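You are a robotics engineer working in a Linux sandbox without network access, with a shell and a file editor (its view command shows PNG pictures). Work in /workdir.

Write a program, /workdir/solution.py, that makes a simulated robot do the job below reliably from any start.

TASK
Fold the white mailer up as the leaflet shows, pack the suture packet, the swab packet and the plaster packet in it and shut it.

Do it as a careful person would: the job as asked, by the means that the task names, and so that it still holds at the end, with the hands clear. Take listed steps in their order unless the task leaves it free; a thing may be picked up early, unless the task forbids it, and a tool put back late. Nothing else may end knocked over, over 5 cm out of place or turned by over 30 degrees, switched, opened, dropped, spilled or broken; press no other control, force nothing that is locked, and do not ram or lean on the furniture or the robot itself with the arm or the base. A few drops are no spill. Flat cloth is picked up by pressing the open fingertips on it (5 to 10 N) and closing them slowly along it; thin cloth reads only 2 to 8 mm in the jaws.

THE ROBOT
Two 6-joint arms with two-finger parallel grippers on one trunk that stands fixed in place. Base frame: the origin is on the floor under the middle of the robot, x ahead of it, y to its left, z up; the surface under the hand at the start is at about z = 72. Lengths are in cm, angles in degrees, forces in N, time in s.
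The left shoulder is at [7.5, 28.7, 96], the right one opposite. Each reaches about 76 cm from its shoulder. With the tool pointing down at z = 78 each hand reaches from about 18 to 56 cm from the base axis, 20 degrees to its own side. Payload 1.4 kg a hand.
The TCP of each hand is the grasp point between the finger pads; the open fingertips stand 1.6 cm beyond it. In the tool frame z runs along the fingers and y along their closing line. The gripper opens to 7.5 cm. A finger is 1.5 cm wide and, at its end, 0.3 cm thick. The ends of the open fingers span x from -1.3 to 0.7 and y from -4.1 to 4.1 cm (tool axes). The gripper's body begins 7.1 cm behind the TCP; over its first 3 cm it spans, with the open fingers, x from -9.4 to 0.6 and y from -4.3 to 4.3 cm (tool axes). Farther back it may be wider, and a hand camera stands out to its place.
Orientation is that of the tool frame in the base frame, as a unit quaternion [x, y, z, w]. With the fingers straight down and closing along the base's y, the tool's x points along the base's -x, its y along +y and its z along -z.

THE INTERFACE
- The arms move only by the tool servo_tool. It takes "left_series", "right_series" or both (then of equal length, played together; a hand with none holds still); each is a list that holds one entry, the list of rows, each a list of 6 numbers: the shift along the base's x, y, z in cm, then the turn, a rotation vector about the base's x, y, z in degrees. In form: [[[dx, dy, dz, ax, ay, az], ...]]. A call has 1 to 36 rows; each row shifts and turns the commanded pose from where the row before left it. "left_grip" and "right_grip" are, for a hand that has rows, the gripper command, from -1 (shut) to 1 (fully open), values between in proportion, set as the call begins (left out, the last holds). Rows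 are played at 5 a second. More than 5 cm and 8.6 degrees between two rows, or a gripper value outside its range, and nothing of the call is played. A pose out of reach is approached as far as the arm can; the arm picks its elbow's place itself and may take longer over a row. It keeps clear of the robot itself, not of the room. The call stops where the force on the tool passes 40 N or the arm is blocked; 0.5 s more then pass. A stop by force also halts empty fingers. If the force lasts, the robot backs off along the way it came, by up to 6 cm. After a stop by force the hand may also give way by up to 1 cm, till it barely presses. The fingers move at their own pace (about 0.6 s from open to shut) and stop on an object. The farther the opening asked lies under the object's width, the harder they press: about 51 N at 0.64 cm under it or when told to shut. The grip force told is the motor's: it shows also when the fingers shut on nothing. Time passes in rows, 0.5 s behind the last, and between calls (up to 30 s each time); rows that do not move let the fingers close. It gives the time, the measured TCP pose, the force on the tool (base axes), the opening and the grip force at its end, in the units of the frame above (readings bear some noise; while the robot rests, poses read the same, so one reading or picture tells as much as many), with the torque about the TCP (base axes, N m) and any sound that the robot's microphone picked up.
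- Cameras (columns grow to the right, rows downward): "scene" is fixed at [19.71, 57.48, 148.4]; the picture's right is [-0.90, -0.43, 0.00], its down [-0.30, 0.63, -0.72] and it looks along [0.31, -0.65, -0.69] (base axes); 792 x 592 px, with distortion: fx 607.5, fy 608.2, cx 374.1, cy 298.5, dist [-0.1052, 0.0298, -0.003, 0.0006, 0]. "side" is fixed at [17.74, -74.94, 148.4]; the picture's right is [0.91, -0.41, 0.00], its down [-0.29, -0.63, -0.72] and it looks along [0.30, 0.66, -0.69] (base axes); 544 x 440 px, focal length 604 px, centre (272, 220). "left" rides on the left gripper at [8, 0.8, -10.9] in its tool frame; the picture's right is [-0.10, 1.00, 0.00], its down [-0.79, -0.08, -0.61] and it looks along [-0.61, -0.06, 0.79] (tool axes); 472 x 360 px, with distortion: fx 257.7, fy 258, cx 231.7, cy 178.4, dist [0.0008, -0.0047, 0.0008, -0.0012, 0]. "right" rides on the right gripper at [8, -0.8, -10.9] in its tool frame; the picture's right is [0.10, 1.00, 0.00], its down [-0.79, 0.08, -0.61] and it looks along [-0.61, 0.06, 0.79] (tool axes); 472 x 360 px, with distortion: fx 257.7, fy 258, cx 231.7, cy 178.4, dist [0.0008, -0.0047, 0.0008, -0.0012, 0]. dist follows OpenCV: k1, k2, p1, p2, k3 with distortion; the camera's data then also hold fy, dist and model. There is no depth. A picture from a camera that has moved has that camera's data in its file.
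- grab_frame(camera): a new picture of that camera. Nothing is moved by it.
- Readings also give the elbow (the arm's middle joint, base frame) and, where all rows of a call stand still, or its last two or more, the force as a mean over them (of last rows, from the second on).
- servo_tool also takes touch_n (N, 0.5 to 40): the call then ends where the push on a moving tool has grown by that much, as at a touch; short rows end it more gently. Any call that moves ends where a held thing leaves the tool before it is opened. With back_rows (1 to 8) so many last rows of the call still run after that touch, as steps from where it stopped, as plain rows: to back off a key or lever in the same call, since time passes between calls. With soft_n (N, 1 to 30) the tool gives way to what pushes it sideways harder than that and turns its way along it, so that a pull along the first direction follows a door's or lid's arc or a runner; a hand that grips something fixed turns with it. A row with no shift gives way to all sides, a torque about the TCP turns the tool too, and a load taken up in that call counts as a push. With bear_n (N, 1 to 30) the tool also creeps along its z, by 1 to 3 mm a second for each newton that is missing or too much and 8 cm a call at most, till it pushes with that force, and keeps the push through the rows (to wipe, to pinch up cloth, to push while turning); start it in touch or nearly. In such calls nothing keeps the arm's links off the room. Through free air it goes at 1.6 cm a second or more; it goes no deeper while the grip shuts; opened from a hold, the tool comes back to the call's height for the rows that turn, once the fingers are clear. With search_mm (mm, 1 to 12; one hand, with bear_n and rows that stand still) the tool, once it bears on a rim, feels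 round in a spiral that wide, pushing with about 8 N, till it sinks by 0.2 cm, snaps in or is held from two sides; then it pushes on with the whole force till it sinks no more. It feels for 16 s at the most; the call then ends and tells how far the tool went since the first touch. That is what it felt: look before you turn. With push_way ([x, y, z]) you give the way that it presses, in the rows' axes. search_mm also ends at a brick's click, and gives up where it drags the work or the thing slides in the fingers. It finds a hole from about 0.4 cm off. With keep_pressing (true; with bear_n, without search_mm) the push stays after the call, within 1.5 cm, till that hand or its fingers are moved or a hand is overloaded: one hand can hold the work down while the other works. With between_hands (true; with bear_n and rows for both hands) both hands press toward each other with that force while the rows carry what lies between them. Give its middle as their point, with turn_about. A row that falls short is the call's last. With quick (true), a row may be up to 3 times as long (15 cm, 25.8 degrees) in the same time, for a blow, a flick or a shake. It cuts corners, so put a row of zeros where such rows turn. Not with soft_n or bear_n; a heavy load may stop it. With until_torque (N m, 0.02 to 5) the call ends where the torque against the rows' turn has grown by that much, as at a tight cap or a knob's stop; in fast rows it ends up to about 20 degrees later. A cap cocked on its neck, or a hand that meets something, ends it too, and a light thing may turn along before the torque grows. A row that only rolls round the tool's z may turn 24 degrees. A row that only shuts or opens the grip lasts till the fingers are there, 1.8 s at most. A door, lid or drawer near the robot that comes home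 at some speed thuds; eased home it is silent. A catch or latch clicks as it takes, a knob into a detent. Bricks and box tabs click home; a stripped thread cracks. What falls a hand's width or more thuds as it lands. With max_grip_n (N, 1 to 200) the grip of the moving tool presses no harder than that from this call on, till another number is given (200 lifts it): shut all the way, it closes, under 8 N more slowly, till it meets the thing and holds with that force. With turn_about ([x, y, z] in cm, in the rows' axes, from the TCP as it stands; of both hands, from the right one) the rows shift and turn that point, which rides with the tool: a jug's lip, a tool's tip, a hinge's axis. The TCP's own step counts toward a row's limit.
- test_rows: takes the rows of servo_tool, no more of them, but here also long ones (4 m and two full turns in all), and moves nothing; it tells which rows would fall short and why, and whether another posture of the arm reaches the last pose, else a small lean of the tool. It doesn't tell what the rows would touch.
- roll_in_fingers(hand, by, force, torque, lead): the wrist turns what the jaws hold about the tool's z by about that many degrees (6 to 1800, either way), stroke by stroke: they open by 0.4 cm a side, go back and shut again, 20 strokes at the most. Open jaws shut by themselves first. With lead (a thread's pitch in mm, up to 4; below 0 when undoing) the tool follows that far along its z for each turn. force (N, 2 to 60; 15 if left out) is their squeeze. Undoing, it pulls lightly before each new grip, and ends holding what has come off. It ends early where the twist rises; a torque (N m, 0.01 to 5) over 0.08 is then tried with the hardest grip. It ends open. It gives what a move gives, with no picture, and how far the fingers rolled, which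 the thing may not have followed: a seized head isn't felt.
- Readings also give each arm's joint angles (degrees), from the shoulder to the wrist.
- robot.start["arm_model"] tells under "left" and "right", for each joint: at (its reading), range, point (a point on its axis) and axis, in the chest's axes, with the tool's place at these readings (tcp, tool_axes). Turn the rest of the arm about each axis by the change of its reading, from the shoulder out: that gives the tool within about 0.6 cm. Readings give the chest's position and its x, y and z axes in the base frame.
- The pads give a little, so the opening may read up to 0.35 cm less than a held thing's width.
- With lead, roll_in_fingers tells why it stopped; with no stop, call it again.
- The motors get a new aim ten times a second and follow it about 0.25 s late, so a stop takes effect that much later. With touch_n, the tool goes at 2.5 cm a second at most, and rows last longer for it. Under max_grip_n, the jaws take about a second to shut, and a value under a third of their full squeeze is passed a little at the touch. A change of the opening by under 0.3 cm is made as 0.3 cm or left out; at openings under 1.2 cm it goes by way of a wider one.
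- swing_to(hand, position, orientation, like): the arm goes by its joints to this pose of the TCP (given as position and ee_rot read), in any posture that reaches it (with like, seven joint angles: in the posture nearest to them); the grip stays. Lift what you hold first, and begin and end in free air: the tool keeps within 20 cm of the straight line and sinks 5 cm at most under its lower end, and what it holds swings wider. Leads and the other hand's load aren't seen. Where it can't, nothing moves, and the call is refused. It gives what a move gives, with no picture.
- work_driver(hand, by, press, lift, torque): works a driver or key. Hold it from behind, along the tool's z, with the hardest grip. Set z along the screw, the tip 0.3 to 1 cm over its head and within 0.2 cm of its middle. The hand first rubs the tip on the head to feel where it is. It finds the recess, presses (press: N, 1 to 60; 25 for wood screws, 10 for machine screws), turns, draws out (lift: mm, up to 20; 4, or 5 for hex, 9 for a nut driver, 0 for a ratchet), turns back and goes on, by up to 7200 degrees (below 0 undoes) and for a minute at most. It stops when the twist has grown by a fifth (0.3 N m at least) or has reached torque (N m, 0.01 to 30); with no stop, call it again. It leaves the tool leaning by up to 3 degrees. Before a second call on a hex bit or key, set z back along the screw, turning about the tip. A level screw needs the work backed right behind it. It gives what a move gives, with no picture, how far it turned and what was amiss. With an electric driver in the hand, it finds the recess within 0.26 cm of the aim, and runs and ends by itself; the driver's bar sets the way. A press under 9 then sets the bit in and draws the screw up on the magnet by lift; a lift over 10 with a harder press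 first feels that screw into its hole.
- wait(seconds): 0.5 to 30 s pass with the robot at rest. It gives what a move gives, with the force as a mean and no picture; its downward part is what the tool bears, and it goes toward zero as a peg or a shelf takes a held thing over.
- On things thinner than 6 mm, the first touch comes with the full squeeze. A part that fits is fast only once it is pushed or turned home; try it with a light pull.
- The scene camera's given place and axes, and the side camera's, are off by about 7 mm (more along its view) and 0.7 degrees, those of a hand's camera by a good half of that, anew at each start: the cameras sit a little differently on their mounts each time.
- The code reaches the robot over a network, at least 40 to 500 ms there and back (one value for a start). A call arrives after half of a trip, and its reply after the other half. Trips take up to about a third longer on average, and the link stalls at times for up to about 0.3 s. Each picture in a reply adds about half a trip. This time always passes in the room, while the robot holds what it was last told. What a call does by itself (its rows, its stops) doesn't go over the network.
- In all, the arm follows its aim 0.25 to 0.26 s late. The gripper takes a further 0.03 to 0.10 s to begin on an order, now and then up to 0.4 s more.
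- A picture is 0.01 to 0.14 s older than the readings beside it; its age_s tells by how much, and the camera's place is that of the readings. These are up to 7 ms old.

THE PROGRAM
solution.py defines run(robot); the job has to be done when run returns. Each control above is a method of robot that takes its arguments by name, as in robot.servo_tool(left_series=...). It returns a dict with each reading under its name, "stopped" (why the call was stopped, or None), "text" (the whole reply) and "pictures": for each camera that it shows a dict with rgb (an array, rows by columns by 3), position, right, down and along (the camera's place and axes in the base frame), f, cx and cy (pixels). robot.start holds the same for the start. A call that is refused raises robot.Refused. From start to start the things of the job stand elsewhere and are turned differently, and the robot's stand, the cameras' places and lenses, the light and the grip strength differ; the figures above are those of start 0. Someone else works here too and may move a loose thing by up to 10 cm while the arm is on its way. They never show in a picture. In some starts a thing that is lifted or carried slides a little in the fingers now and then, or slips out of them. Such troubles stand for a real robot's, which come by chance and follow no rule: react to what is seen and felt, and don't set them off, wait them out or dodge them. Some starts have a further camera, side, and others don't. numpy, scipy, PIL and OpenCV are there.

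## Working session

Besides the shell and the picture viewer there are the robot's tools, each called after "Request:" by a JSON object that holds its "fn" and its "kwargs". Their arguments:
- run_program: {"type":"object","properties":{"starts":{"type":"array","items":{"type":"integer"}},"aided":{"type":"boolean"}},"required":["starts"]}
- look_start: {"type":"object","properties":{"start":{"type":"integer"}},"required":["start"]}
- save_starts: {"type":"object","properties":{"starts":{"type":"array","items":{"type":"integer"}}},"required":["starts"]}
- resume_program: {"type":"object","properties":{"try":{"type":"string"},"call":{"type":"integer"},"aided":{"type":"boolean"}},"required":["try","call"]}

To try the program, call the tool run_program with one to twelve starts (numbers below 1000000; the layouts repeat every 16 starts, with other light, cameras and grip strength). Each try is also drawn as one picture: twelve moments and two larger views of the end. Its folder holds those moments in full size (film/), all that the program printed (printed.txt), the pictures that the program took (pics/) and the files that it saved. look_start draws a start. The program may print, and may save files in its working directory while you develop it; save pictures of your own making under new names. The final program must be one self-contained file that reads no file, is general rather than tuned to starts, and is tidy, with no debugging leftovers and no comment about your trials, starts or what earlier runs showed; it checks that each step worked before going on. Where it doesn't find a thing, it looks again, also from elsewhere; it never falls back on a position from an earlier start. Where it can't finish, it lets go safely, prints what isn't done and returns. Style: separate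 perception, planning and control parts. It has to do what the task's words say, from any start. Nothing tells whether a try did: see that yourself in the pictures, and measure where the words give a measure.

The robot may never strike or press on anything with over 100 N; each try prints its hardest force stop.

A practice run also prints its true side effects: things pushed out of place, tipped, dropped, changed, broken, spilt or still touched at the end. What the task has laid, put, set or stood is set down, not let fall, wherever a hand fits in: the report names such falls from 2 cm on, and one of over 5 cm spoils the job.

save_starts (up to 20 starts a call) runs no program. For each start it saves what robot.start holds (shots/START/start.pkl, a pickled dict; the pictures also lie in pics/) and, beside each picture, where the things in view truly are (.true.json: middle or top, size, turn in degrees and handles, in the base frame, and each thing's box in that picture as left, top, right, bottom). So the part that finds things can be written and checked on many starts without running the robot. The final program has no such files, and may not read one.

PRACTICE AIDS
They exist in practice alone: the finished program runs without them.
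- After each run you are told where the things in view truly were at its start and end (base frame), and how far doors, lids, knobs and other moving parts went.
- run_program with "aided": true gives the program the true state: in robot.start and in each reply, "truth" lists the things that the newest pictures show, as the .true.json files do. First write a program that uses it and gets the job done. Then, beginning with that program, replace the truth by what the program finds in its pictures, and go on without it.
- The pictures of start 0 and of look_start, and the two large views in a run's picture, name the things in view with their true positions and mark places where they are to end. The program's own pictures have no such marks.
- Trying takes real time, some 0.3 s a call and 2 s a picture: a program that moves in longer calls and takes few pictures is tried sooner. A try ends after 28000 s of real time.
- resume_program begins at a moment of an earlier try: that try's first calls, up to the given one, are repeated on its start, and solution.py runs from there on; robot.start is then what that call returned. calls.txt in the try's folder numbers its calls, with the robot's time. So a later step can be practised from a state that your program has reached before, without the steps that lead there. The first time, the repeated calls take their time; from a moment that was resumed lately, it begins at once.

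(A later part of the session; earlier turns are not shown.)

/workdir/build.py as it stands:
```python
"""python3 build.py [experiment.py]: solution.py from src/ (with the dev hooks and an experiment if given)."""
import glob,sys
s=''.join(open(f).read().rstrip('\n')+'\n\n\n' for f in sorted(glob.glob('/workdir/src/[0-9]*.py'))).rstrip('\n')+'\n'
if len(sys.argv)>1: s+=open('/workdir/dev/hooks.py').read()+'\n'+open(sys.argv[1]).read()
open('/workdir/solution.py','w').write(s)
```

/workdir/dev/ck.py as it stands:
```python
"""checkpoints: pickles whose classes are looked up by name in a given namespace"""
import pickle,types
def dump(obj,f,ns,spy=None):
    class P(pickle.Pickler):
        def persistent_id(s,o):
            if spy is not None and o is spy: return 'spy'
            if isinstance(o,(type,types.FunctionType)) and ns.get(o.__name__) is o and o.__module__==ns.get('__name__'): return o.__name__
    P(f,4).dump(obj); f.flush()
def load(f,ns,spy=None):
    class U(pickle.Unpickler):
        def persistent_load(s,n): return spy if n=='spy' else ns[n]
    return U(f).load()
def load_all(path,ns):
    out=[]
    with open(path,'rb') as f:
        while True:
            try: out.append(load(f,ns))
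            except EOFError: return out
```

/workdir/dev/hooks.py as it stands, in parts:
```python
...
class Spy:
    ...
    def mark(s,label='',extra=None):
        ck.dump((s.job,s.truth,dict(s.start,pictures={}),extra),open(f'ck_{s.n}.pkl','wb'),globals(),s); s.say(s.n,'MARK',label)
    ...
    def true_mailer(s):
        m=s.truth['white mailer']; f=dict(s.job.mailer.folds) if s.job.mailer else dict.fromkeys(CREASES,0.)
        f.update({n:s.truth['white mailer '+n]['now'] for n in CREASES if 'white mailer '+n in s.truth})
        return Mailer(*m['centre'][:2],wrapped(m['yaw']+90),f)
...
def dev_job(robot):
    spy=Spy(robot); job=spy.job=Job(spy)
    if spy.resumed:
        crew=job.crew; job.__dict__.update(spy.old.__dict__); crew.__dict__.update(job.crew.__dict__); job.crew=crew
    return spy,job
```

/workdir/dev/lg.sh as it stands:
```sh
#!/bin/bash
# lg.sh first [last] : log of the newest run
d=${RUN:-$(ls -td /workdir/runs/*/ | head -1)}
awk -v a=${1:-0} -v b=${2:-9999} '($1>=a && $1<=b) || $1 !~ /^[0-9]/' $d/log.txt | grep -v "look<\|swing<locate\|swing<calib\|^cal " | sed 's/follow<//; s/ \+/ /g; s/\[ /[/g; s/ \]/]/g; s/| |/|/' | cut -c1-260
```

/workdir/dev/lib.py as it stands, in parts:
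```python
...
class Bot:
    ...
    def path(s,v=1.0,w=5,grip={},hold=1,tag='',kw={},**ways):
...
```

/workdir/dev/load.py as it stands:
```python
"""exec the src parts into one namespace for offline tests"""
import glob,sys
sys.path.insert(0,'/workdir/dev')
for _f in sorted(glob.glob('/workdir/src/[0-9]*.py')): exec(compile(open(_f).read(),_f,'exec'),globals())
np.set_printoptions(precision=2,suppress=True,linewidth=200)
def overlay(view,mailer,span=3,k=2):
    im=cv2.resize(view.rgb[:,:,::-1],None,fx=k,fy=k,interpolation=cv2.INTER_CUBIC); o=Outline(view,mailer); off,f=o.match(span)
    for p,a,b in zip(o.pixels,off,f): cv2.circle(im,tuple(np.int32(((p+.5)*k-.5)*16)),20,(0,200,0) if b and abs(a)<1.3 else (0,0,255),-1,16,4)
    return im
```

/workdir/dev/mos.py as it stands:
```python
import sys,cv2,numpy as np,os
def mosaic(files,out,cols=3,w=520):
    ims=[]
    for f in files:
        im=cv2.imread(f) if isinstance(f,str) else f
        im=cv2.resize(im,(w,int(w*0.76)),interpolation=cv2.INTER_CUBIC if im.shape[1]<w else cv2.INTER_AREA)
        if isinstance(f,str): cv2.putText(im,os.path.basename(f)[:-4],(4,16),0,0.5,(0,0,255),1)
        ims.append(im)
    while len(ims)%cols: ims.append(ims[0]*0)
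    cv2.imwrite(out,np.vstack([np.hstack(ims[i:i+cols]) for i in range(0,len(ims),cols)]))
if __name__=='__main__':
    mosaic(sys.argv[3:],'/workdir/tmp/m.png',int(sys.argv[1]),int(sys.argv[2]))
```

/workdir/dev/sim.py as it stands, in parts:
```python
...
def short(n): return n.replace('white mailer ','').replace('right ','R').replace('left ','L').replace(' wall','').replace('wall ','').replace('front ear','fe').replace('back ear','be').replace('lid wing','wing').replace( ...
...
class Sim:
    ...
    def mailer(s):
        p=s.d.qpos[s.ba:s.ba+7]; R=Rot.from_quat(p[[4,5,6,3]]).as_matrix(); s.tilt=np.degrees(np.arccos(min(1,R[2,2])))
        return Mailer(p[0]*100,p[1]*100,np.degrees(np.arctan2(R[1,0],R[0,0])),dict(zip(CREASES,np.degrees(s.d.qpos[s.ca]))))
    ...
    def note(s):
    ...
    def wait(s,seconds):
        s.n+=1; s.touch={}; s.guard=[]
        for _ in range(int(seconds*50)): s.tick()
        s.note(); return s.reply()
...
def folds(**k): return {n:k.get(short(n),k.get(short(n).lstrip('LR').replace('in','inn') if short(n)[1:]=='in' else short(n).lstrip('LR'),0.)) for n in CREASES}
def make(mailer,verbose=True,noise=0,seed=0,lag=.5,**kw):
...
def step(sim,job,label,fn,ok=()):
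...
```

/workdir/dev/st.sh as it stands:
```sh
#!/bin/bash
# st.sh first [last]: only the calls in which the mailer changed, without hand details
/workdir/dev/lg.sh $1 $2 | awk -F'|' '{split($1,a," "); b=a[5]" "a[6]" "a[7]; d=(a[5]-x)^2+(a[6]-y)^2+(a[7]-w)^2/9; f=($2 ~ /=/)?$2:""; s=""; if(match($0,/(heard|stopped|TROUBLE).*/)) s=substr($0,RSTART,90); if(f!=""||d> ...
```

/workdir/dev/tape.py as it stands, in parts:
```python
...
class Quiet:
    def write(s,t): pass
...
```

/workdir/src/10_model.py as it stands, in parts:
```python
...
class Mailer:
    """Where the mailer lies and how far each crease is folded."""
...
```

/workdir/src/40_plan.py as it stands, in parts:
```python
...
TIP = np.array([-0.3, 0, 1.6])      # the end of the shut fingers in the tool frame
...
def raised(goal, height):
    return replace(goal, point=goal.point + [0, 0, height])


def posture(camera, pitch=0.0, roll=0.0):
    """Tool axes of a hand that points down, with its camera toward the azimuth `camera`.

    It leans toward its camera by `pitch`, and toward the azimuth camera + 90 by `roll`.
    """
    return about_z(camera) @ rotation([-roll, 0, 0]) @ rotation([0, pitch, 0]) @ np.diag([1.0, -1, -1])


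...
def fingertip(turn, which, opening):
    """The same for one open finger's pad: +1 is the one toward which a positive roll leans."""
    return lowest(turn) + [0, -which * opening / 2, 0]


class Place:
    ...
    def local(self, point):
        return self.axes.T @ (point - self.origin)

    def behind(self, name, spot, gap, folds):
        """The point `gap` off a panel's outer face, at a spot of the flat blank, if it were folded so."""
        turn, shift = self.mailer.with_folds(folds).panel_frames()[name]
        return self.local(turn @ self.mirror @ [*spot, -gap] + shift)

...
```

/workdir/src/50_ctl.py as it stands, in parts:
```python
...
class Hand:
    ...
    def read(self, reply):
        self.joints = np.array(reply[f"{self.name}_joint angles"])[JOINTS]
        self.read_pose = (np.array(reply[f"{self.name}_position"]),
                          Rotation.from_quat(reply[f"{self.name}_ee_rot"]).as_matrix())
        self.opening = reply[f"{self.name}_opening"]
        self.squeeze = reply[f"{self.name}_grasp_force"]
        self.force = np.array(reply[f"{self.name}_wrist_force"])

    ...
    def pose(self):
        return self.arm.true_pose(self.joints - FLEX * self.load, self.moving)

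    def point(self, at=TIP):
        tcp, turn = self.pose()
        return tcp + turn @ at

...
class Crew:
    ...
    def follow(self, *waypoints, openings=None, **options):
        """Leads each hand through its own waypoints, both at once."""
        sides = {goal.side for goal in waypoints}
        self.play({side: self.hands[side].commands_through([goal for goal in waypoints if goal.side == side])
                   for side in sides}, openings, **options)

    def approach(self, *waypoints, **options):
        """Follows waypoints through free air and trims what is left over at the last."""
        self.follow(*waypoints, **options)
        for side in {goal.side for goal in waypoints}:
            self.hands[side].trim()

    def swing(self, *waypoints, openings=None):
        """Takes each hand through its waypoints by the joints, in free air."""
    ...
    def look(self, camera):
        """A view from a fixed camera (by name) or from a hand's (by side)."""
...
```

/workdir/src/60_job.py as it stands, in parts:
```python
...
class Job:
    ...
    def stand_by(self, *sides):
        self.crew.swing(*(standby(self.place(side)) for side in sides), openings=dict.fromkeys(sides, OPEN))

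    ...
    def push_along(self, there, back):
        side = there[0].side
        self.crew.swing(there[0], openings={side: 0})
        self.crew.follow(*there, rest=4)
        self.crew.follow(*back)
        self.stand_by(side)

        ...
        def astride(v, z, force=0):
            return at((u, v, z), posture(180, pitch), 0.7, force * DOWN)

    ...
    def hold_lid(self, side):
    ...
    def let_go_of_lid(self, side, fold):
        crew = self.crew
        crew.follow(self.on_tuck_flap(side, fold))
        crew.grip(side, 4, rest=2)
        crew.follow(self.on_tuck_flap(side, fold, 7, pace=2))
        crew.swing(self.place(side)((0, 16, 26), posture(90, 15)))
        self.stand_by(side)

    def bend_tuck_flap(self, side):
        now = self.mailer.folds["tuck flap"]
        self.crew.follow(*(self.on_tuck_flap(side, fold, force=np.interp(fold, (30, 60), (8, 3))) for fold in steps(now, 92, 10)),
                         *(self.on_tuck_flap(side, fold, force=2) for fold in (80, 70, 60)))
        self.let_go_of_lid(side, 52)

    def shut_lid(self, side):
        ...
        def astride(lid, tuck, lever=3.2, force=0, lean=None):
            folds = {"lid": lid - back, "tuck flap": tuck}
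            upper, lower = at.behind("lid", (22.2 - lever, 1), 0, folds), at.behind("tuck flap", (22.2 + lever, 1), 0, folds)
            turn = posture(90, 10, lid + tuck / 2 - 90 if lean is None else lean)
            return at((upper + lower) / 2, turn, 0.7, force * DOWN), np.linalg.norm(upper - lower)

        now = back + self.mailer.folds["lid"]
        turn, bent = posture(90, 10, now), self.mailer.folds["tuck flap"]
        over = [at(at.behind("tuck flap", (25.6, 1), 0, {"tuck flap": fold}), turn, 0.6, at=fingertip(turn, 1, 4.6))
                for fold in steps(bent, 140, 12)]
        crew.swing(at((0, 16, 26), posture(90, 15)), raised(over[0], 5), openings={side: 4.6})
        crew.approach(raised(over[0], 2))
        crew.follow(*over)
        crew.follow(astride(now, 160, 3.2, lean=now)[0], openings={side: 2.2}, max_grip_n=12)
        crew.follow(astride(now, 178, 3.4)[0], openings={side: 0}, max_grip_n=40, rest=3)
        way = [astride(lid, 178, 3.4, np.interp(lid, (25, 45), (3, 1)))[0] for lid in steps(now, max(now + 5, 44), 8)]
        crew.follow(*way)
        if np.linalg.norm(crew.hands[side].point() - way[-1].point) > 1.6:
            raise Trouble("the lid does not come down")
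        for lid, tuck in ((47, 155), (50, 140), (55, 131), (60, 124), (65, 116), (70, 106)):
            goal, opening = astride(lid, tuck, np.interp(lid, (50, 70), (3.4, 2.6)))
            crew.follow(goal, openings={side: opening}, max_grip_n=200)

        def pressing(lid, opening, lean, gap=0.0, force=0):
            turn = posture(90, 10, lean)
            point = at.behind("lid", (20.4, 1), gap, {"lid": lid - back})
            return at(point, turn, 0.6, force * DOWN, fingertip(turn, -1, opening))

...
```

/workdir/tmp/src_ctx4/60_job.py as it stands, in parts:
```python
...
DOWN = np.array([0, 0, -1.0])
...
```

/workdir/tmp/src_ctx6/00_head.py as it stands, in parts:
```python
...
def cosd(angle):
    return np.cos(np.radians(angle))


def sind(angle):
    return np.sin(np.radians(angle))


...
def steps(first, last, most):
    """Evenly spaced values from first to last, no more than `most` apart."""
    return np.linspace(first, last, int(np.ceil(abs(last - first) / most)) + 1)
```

```bash
cd /workdir && cat > tmp/s6.py <<'E'
import sys; sys.path.insert(0,'/workdir/dev')
from sim import *
sim,job=make(Mailer(41,0,0,folds(front=88,back=88,fe=90,be=90,inn=90,top=90,out=90,wing=92,tuck=44)),verbose=False,noise=0,seed=0,mu=1.)
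job.stand_by(1,-1); n=sim.n; sim.all=True; note=sim.note
def nn():
    note()
    if sim.n==7:
        a=sim.arm['left']; q=np.degrees(sim.d.qpos[sim.ja['left']])+a.home; p,R=a.pose(q); M=sim.mailer(); p2,R2=a.pose(sim.q['left'])
        print(np.round(q),p+R@TIP-[41,0,72],p2+R2@TIP-[41,0,72],np.degrees(np.arcsin([R[0,2],R2[0,2]])).round(),'T%.0f'%sim.tilt,'lid %.0f back %.0f'%(M.folds['lid'],M.folds['back wall']),[k for k in sim.touch if 'l.' not in k][4:]); sim.touch={}
sim.note=nn
step(sim,job,'shut',lambda:job.shut_lid(1))
E
python3 tmp/s6.py | cut -c1-200
```

```text
[ 36.  64.  27.  84.  80. -54.] [ 5.87  0.55 15.49] [ 5.37  1.43 11.86] [-1. -5.] T0 lid 1 back 88 []
[ 36.  59.  35.  79.  80. -53.] [ 5.69  0.55 15.49] [ 5.15  1.07 13.03] [-0. -0.] T0 lid 2 back 88 []
[ 37.  53.  47.  71.  82. -53.] [ 5.14  0.55 15.49] [ 4.73  1.12 12.99] [2. 2.] T0 lid 2 back 90 []
[ 38.  49.  55.  66.  83. -52.] [ 4.66  0.55 15.47] [ 4.33  1.16 12.96] [4. 4.] T0 lid 3 back 91 []
[ 39.  45.  61.  61.  85. -52.] [ 4.28  0.56 15.43] [ 3.93  1.21 12.88] [7. 7.] T0 lid 6 back 91 []
[ 40.  42.  67.  56.  87. -51.] [ 3.91  0.56 15.38] [ 3.55  1.25 12.8 ] [9. 9.] T0 lid 8 back 91 []
[ 41.  40.  72.  52.  89. -51.] [ 3.54  0.56 15.31] [ 3.17  1.29 12.72] [11. 11.] T0 lid 11 back 91 []
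[ 42.  37.  77.  48.  90. -50.] [ 3.17  0.56 15.23] [ 2.8   1.33 12.59] [14. 14.] T0 lid 13 back 91 []
[ 43.  35.  82.  44.  92. -50.] [ 2.8   0.56 15.13] [ 2.45  1.37 12.47] [16. 16.] T0 lid 15 back 91 []
[ 44.  33.  86.  40.  94. -49.] [ 2.44  0.56 15.01] [ 2.1   1.4  12.34] [18. 19.] T0 lid 18 back 91 []
[ 45.  31.  90.  35.  97. -49.] [ 2.38  0.56 14.83] [ 1.81  1.42 12.23] [21. 21.] T0 lid 25 back 87 []
[ 45.  31.  94.  29. 100. -49.] [ 3.1   0.53 14.36] [ 1.52  1.42 12.12] [26. 24.] T9 lid 40 back 85 []
[ 46.  30.  98.  24. 103. -49.] [ 2.99  0.52 14.08] [ 1.25  1.42 12.01] [29. 26.] T11 lid 46 back 85 []
[ 47.  29. 101.  20. 105. -49.] [ 2.69  0.51 13.87] [ 1.05  1.4  11.94] [31. 29.] T12 lid 48 back 85 []
[ 48.  28. 104.  16. 107. -49.] [ 2.37  0.5  13.67] [ 0.87  1.36 11.87] [34. 31.] T11 lid 51 back 85 []
[ 49.  27. 108.  12. 109. -49.] [ 2.04  0.49 13.45] [ 0.71  1.32 11.83] [36. 34.] T11 lid 53 back 85 []
[ 50.  27. 111.   8. 111. -50.] [ 1.76  0.49 13.21] [ 0.59  1.28 11.79] [38. 37.] T11 lid 56 back 85 []
[ 51.  26. 113.   3. 113. -50.] [ 1.49  0.49 12.96] [ 0.43  1.24 11.71] [41. 40.] T11 lid 58 back 85 []
[ 52.  26. 116.  -1. 115. -50.] [ 1.19  0.48 12.72] [ 0.25  1.22 11.53] [43. 42.] T11 lid 60 back 85 []
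[ 53.  26. 117.  -2. 116. -51.] [ 1.07  0.49 12.65] [ 0.25  1.22 11.53] [44. 42.] T10 lid 60 back 85 []
[ 53.  26. 117.  -3. 116. -51.] [ 1.09  0.5  12.68] [ 0.25  1.22 11.53] [44. 42.] T8 lid 58 back 85 []
shut [2-17] t41 box 43.8 0.0 -0 T7 back=89(84..91) lid=37(0..68) tuck=98(44..180) | l>tuck:20@6 l>lid:34@6 Lbe>Ltop:7@15 Rbe>Rtop:7@15 Ltop>back:1@14 Lin>back:0@11 Rtop>back:1@14 Rin>back:0@11 front>t
```

```bash
cd /workdir && python3 - <<'E'
s=open('src/60_job.py').read()
a=s.index("        over = [at(at.behind(\"tuck flap\""); b=s.index("        crew.follow(*way)\n        if np.linalg")
s=s[:a]+'''        over = [at(at.behind("tuck flap", (25.8, 1), 0, {"tuck flap": fold}), turn, 0.6,
                   3 * np.array([-cosd(now + fold), 0, -sind(now + fold)]), fingertip(turn, 1, 4.8))
                for fold in steps(bent, 140, 12)]
        first = replace(over[0], push=np.zeros(3))
        crew.swing(at((0, 16, 26), posture(90, 15)), raised(first, 5), openings={side: 4.8})
        crew.approach(raised(first, 2))
        crew.follow(first, *over[1:])
        crew.follow(astride(now, 155, 3.4, 4, now)[0], openings={side: 2.6}, max_grip_n=12)
        crew.follow(astride(now, 178, 3.4, 2)[0], openings={side: 0}, max_grip_n=40, rest=3)
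        ridge = at.behind("lid", (22.2, 1), 0, {})
        lever = np.linalg.norm((at.local(crew.hands[side].point()) - ridge)[::2])
        way = [astride(lid, 178, lever, np.interp(lid, (25, 45), (3, 1)))[0] for lid in steps(now, max(now + 5, 44), 8)]
'''+s[b:]
open('src/60_job.py','w').write(s)
E
python3 tmp/s6.py | cut -c1-120 | awk 'NR%5==1'; for s in 0 1; do python3 tmp/s3.py $s | cut -c1-100 | tail -n +12; done
```

```text
[ 36.  66.  27.  83.  80. -54.] [ 6.02  0.89 13.81] [ 5.39  1.43 12.13] [-2. -5.] T0 lid -0 back 88 []
[ 39.  44.  68.  55.  88. -51.] [ 4.28  0.9  13.73] [ 3.5   1.25 13.07] [9. 9.] T0 lid 8 back 91 []
[ 44.  33.  91.  33.  97. -50.] [ 2.71  0.92 13.3 ] [ 1.7   1.41 12.48] [21. 21.] T0 lid 21 back 91 []
[ 49.  27. 108.  13. 108. -49.] [ 1.25  0.92 12.53] [ 0.54  1.32 12.05] [34. 34.] T0 lid 34 back 91 []
[ 53.  26. 118.  -1. 115. -50.] [ 0.39  0.92 11.85] [ 0.06  1.22 11.76] [42. 42.] T0 lid 42 back 91 []
     7 41.1 0.1 T0 lid=39 tuck=180 l.fa0>lid:19.9 l.fa1>lid:9.1 l.fa0>tuck:1.7 l.fa1>tuck:6.2 l.fb0>
     8 41.3 -0.3 T0 lid=40 tuck=155 l.fa0>lid:0.7 l.fa1>lid:2.9 l.fb0>tuck:2.6
     8 41.2 -0.2 T0 lid=37 tuck=154 l.fa0>lid:4.0 l.fb0>tuck:2.4
     9 41.3 -0.3 T0 lid=38 tuck=142 l.fa0>lid:4.1 l.fb0>tuck:2.0
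     10 41.3 -0.3 T0 lid=45 tuck=136 l.fa0>lid:3.9 l.fb0>tuck:1.8
     11 41.3 -0.2 T0 lid=51 tuck=132 l.fa0>lid:3.3 l.fb0>tuck:1.5
     12 41.1 -0.1 T0 lid=55 tuck=128 l.fa0>lid:3.0 l.fb0>tuck:1.4
     13 40.9 0.0 T0 lid=59 tuck=125 l.fa0>lid:3.0 l.fb0>tuck:1.2
     14 40.9 0.2 T0 lid=57 tuck=103 l.fa0>lid:1.5
     14 40.3 0.7 T0 lid=58 tuck=102 l.fa0>lid:2.5
     15 40.2 0.9 T0 lid=59 tuck=99 l.fa0>lid:3.3
     15 40.2 0.9 T0 lid=59 tuck=99 l.fa0>lid:6.6
     15 40.2 0.9 T0 lid=64 tuck=93 l.fa0>lid:10.4
     15 40.2 0.9 T0 lid=67 tuck=90 l.fa0>lid:25.3
     15 40.2 0.9 T0 lid=68 tuck=90 l.fa0>lid:24.6
     16 40.2 0.9 T0 lid=67 tuck=90 l.fa0>lid:8.8
     16 39.6 1.4 T0 lid=59 tuck=98 l.fa0>lid:0.8
shut [2-17] t41 box 37.4 -0.3 5 T2 back=91(84..91) lid=38(-0..68) tuck=98(44..180) | l>tuck:8@7 l>li
     7 40.8 0.4 T0 lid=39 tuck=180 l.fa0>lid:16.1 l.fa1>lid:14.5 l.fa0>tuck:1.0 l.fa1>tuck:4.6 l.fb0
     8 41.0 0.0 T0 lid=40 tuck=155 l.fa1>lid:2.7 l.fb0>tuck:2.0
     8 41.0 0.2 T0 lid=37 tuck=154 l.fa0>lid:4.1 l.fb0>tuck:2.4
     9 41.0 0.1 T0 lid=38 tuck=142 l.fa0>lid:4.2 l.fb0>tuck:2.0
     10 41.0 0.1 T0 lid=44 tuck=136 l.fa0>lid:3.9 l.fb0>tuck:1.8
     11 41.1 0.1 T0 lid=51 tuck=132 l.fa0>lid:3.3 l.fb0>tuck:1.5
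     12 40.8 0.2 T0 lid=55 tuck=129 l.fa0>lid:3.0 l.fb0>tuck:1.4
     13 40.7 0.3 T0 lid=59 tuck=124 l.fa0>lid:3.0 l.fb0>tuck:1.2
     14 40.6 0.5 T0 lid=57 tuck=103 l.fa0>lid:1.7
     14 40.1 1.0 T0 lid=58 tuck=101 l.fa0>lid:2.4
     15 39.9 1.1 T0 lid=59 tuck=99 l.fa0>lid:3.3
     15 39.9 1.1 T0 lid=59 tuck=99 l.fa0>lid:6.5
     15 39.9 1.1 T0 lid=63 tuck=95 l.fa0>lid:10.6
     15 39.9 1.1 T0 lid=67 tuck=90 l.fa0>lid:25.2
     15 39.9 1.1 T0 lid=67 tuck=90 l.fa0>lid:24.5
     16 39.9 1.1 T0 lid=67 tuck=90 l.fa0>lid:8.7
     16 39.3 1.8 T0 lid=59 tuck=98 l.fa0>lid:1.4
shut [2-17] t41 box 37.2 -0.3 5 back=91(84..91) lid=38(-0..67) tuck=98(44..180) | l>tuck:9@6 l>lid:2
```

```bash
cd /workdir && python3 - <<'E'
s=open('src/60_job.py').read()
a=s.index("        for lid, tuck in ((47")
s=s[:a]+'''        for lid, tuck in ((48, 158), (54, 140), (62, 128), (70, 119)):
            goal, opening = astride(lid, tuck, 3.0)
            crew.follow(replace(goal, push=at.axes @ [-2 * cosd(lid), 0, -2 * sind(lid)]), openings={side: opening})

        def pressing(lid, lean, gap=0.0, force=3):
            turn = posture(90, 10, lean)
            point = at.behind("lid", (19.2, 1), gap, {"lid": lid - back})
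            return at(point, turn, 0.6, force * DOWN, fingertip(turn, -1, opening))

        crew.follow(pressing(76, 24), pressing(83, 10), pressing(90, -3))
        crew.follow(pressing(90, -3, force=15), rest=3)
        crew.follow(pressing(90, -3), pressing(90, -3, 2, 0), replace(pressing(90, 0, 10, 0), pace=2))
        self.stand_by(side)
'''
open('src/60_job.py','w').write(s)
E
for s in 0 1; do python3 tmp/s3.py $s | cut -c1-100 | tail -n +13; done
```

```text
     8 41.2 -0.3 T0 lid=41 tuck=160 l.fa0>lid:4.2 l.fb0>tuck:3.1
     8 40.9 -0.0 T0 lid=45 tuck=158 l.fa0>lid:4.6 l.fb0>tuck:2.8
     9 40.8 0.1 T0 lid=49 tuck=143 l.fa0>lid:4.3 l.fb0>tuck:2.3
     10 40.8 0.1 T0 lid=61 tuck=132 l.fa0>lid:3.5 l.fb0>tuck:1.7
     11 40.9 0.1 T0 lid=70 tuck=123 l.fa0>lid:2.9 l.fb0>tuck:1.3
     12 40.9 0.1 T0 lid=74 tuck=118 l.fa0>lid:1.8
     12 40.8 0.2 T0 lid=79 tuck=112 l.fa0>lid:4.3 l.fb0>tuck:2.2
     12 40.8 0.3 T0 lid=83 tuck=109 l.fa0>lid:1.9
     12 40.8 0.3 T0 lid=83 tuck=101 l.fa0>lid:11.9 l.fb0>tuck:8.1
     12 40.8 0.4 T0 lid=92 tuck=96 l.fa0>lid:2.5
     13 40.8 0.5 T0 lid=92 tuck=96 l.fa0>lid:14.2
     13 40.8 0.5 T0 lid=92 tuck=96 l.fa0>lid:14.7
     14 40.8 0.5 T0 lid=91 tuck=96 l.fa0>lid:1.4
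     14 40.8 0.9 T0 lid=64 tuck=103 l.fa0>lid:0.1
shut [2-15] t38 box 40.7 -0.1 1 T2 back=91(85..91) lid=53(-0..92) tuck=102(44..180) | l>tuck:10@12 l
     8 41.0 0.1 T0 lid=41 tuck=159 l.fa0>lid:5.2 l.fb0>tuck:3.7
     8 40.7 0.4 T0 lid=45 tuck=158 l.fa0>lid:4.6 l.fb0>tuck:2.8
     9 40.6 0.5 T0 lid=49 tuck=143 l.fa0>lid:4.3 l.fb0>tuck:2.3
     10 40.7 0.5 T0 lid=62 tuck=131 l.fa0>lid:3.5 l.fb0>tuck:1.7
     11 40.7 0.5 T0 lid=70 tuck=122 l.fa0>lid:2.9 l.fb0>tuck:1.3
     12 40.7 0.5 T0 lid=74 tuck=117 l.fa0>lid:3.7 l.fb0>tuck:1.8
     12 40.7 0.6 T0 lid=79 tuck=111 l.fa0>lid:4.6 l.fb0>tuck:2.6
     12 40.6 0.7 T0 lid=83 tuck=107 l.fa0>lid:4.6 l.fb0>tuck:2.4
     12 40.6 0.7 T0 lid=84 tuck=99 l.fa0>lid:10.1 l.fb0>tuck:6.9
     12 40.6 0.7 T0 lid=92 tuck=97 l.fa0>lid:2.2
     13 40.6 0.7 T0 lid=92 tuck=97 l.fa0>lid:13.9
     13 40.6 0.7 T0 lid=92 tuck=98 l.fa0>lid:14.4
     14 40.6 0.7 T0 lid=91 tuck=98 l.fa0>lid:1.4
shut [2-15] t38 box 40.4 -0.1 1 back=91(85..91) lid=53(-0..92) tuck=102(44..180) | l>tuck:9@6 l>lid:
```

```bash
cd /workdir && python3 - <<'E'
s=open('src/60_job.py').read()
s=s.replace("fingertip(turn, -1, opening))\n\n        crew.follow(pressing(76, 24), pressing(83, 10), pressing(90, -3))","fingertip(turn, -1, 4.4))\n\n        crew.follow(pressing(76, 22), pressing(83, 10), pressing(90, -3), openings={side: 4.4})")
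open('src/60_job.py','w').write(s)
E
cat > dev/e6.py <<'E'
def run(robot):
    spy,job=dev_job(robot); crew=job.crew; P=job.place
    def locate(*sides):
        if sides: job.stand_by(*sides)
        for side in sides: crew.look(side)
        job.mailer=spy.true_mailer(); spy.mark(); return job.mailer.folds
    def push(side,way,*a): job.push_along(*way(P(side),*a)); locate(side)
    try:
        for side in(1,-1):
            job.hold_lid(-side); push(side,wing_way)
            if side>0: job.let_go_of_lid(-side,0); locate(1,-1)
        job.bend_tuck_flap(1); locate(1,-1); job.shut_lid(1); locate(1,-1); crew.wait(5); crew.look('scene')
    except Trouble as e: print('TROUBLE',e)
E
python3 build.py dev/e6.py; echo "044_start3 346" > dev/resume.txt
```

```text
(no output)
```

Request:
{"fn": "resume_program", "kwargs": {"try": "044_start3", "call": 346, "aided": true}}

```text
start 3: the program ran to its end; ended at 1035 s after 63 calls; force stops 0; side effects: none; picture: runs/045_start3/film.png
truly, at the start (base frame, cm): white mailer middle [35.3, 5.6, 72.1], turned -92.0 degrees; suture packet middle [37.5, 37.2, 72.8], turned 17.0 degrees; white mailer inside top [35.7, 5.6, 72.3], turned -92.0 degrees; swab packet middle [58.9, 28.5, 72.8], turned -123.0 degrees; plaster packet middle [42.7, -40.2, 72.8], turned -45.0 degrees; suture hank middle [33.8, 58.1, 75.7], turned -90.0 degrees; suture hank middle [33.8, 55.1, 75.7], turned -90.0 degrees; suture hank middle [33.8, 61.1, 75.7], turned -90.0 degrees; suture hank middle [33.8, 52.1, 75.7], turned -90.0 degrees; suture hank middle [33.8, 49.1, 75.7], turned -90.0 degrees; suture hank middle [33.8, 46.1, 75.7], turned -90.0 degrees; hank block middle [33.8, 53.5, 73.4], turned -90.0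 degrees; white mailer right front ear middle [26.6, -5.5, 72.1], turned to -0.0 degrees (shut 90.0, open 0.0); domed lid middle [48.3, 55.0, 75.5], turned -90.0 degrees; white mailer right outer wall middle [34.9, -6.9, 72.1], turned to -0.0 degrees (shut 90.0, open 0.0); white mailer right wall top middle [34.8, -10.4, 72.1], turned to 0.0 degrees (shut 90.0, open 0.0)
truly, at the end (base frame, cm): white mailer middle [34.0, 0.2, 72.1], turned -88.0 degrees; suture packet middle [36.4, 0.0, 74.7], turned -89.0 degrees; white mailer inside top [34.4, 0.2, 72.3], turned -88.0 degrees; swab packet middle [35.9, 0.4, 76.3], turned 93.0 degrees; plaster packet middle [35.7, 0.5, 73.1], turned 93.0 degrees; white mailer left lid wing middle [35.2, 8.3, 82.7], turned to 93.6 degrees (shut 90.0, open 0.0); white mailer right lid wing middle [35.6, -7.8, 82.7], turned to 93.9 degrees (shut 90.0, open 0.0); white mailer left wall top middle [33.7, 9.2, 78.5], turned to 82.4 degrees (shut 90.0, open 0.0); white mailer right wall top middle [34.3, -8.8, 78.5], turned to 81.3 degrees (shut 90.0, open 0.0); white mailer left back ear middle [36.7, 9.3, 75.1], turned to 89.5 degrees (shut 90.0, open 0.0); white mailer left outer wall middle [33.7, 9.6, 75.3], turned to 89.6 degrees (shut 90.0, open 0.0); white mailer left inner wall middle [33.7, 8.8, 75.4], turned to 96.9 degrees (shut 90.0, open 0.0); white mailer right back ear middle [37.2, -8.7, 75.1], turned to 89.5 degrees (shut 90.0, open 0.0); white mailer right outer wall middle [34.3, -9.1, 75.3], turned to 89.6 degrees (shut 90.0, open 0.0); white mailer left front ear middle [30.7, 9.1, 75.2], turned to 89.5 degrees (shut 90.0, open 0.0); white mailer right inner wall middle [34.2, -8.4, 75.5], turned to 97.9 degrees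 (shut 90.0, open 0.0)
truly, parts that move: white mailer right front ear turns from 90 (shut) to 0 (open) degrees: -0 at the start, -0 to 90 on the way, 89.5 at the end; white mailer right outer wall turns from 90 (shut) to 0 (open) degrees: -0 at the start, -0 to 90.4 on the way, 89.6 at the end; white mailer right wall top turns from 90 (shut) to 0 (open) degrees: 0 at the start, -1.4 to 98 on the way, 81.3 at the end; white mailer left inner wall turns from 90 (shut) to 0 (open) degrees: 5.5 at the start, 5.5 to 108.2 on the way, 96.9 at the end; white mailer left wall top turns from 90 (shut) to 0 (open) degrees: -5 at the start, -5 to 97 on the way, 82.4 at the end; white mailer left outer wall turns from 90 (shut) to 0 (open) degrees: -0.8 at the start, -0.8 to 90.4 on the way, 89.6 at the end; white mailer left front ear turns from 90 (shut) to 0 (open) degrees: 76 at the start, 76 to 90 on the way, 89.5 at the end; white mailer left back ear turns from 90 (shut) to 0 (open) degrees: 73.9 at the start, 73.9 to 90 on the way, 89.5 at the end
```

```bash
cd /workdir; cat runs/045*/printed.txt; dev/st.sh 346 385| fold -w 4000; dev/lg.sh 386 | cut -c1-200
```

```text
347 swing [41.8 -0.5 0] front=89 back=89 Lfe=90 Lbe=90 Lout=90 Ltop=82 Lin=97 Rfe=90 Rbe=90 Rout=90 Rtop=81 Rin=98; 353 push_along tuck=2 Lwing=74; 354 lid=6 tuck=6 Lwing=172; 355 Lwing=94; 359 [ ]; 360 let_go_of_lid [41.7 -0.6 2] tuck=-0; 361 grip lid=1; 367 [ ]; 368 swing [41.7 -0.6 2]; 374 push_along Rwing=76; 375 lid=5 tuck=4 Rwing=172; 376 lid=2 Rwing=94; 380 [ ]; 381 bend_tuck_flap [42.1 -0.5 1] lid=5 tuck=81; 382 tuck=57; 383 let_go_of_lid tuck=51; 384 grip lid=2 tuck=42; 
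386 t981 swing<let_go_of_lid box 42.1 -0.6 1 | l [-0.4 16.1 25.6] F[5 -1 3] op4.0
387 t983 swing<stand_by box 42.1 -0.6 1 | l [-3.4 21. 17.8] F[-3 1 0] op7.5
388 t985 swing<stand_by box 42.1 -0.6 1 | l [-3.3 21. 17.8] F[-4 1 -1] op7.5 | r [-3.3 20.9 17.9] F[-5 0 -1] op7.5
390 MARK 
391 t990 swing<shut_lid box 42.1 -0.6 1 | l [4.9 0.7 24.6] F[-3 2 -1] op4.8
392 t992 approach box 42.1 -0.6 1 | l [2.7 1.1 22.5] F[2 0 -1] op4.8
393 t998 shut_lid box 42.1 -0.6 1 T7 | tuck=124 | l [3.9 1.1 15.4] F[6 -4 -4] op4.8
394 t1000 shut_lid box 43.0 -0.1 -3 | tuck=154 | l [3.6 1.2 12.3] F[-6 4 -3] op2.6 g2
395 t1002 shut_lid box 42.6 -0.8 0 | tuck=172 | l [4.4 1.2 12.6] F[7 -4 2] op0.8 g37
396 t1007 shut_lid box 42.4 -0.9 0 | lid=44 | l [0.7 1.4 10.3] F[-2 3 -2] op0.8 g38
397 t1008 shut_lid box 40.3 -1.1 1 | lid=36 tuck=166 | l [1.2 1.4 10.7] F[-1 -1 1] op1.5 g2
398 t1010 shut_lid box 40.1 -1.1 1 | tuck=157 | l [0.8 1.3 10.4] F[0 -4 -3] op2.4 g3
399 t1011 shut_lid box 40.1 -1.2 1 | lid=40 tuck=153 | l [0.3 1.4 9.8] F[-1 0 -7] op2.7 g3
400 t1013 shut_lid box 40.1 -1.2 1 | lid=46 tuck=148 | l [-0.1 1.4 8.9] F[0 0 -6] op3.4 g2
401 t1019 shut_lid box 39.1 -1.6 2 | lid=22 tuck=145 | l [3.9 1.4 8.4] F[0 -1 -10] op4.5 g2
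402 t1021 shut_lid box 38.7 -1.6 2 | l [4. 1.5 8.3] F[2 -1 -21] op4.4 g1
403 t1024 shut_lid box 34.2 -0.1 2 T11 | lid=13 tuck=135 | l [5.9 0.4 15.8] F[0 0 3] op4.4 g1
404 t1027 swing<stand_by box 34.0 0.2 2 | l [5.7 19.9 17.6] F[-4 1 -1] op7.5
405 t1028 swing<stand_by box 34.0 0.2 2 | l [5.6 19.8 17.5] F[-4 1 0] op7.5 | r [4.6 21.9 17.7] F[4 0 1] op7.5
407 MARK 
408 t1035 wait<<module> box 34.0 0.2 2 | 
```

```bash
cd /workdir && ls runs/045_start3/film runs/045_start3/pics | tr '\n' ' ' | cut -c1-900; python3 - <<'E'
import sys; sys.path.insert(0,'/workdir/dev')
from sim import *
import ck
V=ck.load_all('runs/045_start3/views.pkl',globals())
for n,c,v,T,M,P in V[-5:]: print(n,c,{short(k):round(x,1) for k,x in T.folds.items() if short(k) in('lid','tuck','Lwing','Rwing','back')})
ims=[cv2.imdecode(v.rgb,1)[:,:,::-1] for n,c,v,T,M,P in V[-5:-1]]
from mos import mosaic
mosaic([np.ascontiguousarray(i[60:300,80:400]) for i in ims],'tmp/m.png',4,400)
E
```

```text
runs/045_start3/film: 00_546s.png 01_575s.png 02_642s.png 03_677s.png 04_714s.png 05_752s.png 06_836s.png 07_860s.png 08_906s.png 09_955s.png 10_1035s.png 11_1035s.png  runs/045_start3/pics: 401_scene.json 401_scene.png 414_left.json 414_left.png 422_left.json 422_left.png 423_right.json 423_right.png 437_right.json 437_right.png 446_left.json 446_left.png 447_right.json 447_right.png 464_left.json 464_left.png 465_right.json 465_right.png 467_scene.json 467_scene.png 
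389 1 {'back': 90.2, 'lid': 1.3, 'tuck': 41.3, 'Lwing': 94.0, 'Rwing': 94.3}
390 -1 {'back': 90.2, 'lid': 1.3, 'tuck': 41.3, 'Lwing': 94.0, 'Rwing': 94.3}
406 1 {'back': 90.7, 'lid': 13.3, 'tuck': 135.4, 'Lwing': 93.6, 'Rwing': 93.9}
407 -1 {'back': 90.7, 'lid': 13.3, 'tuck': 135.4, 'Lwing': 93.6, 'Rwing': 93.9}
409 scene {'back': 90.7, 'lid': 13.3, 'tuck': 135.4, 'Lwing': 93.6, 'Rwing': 93.9}
```

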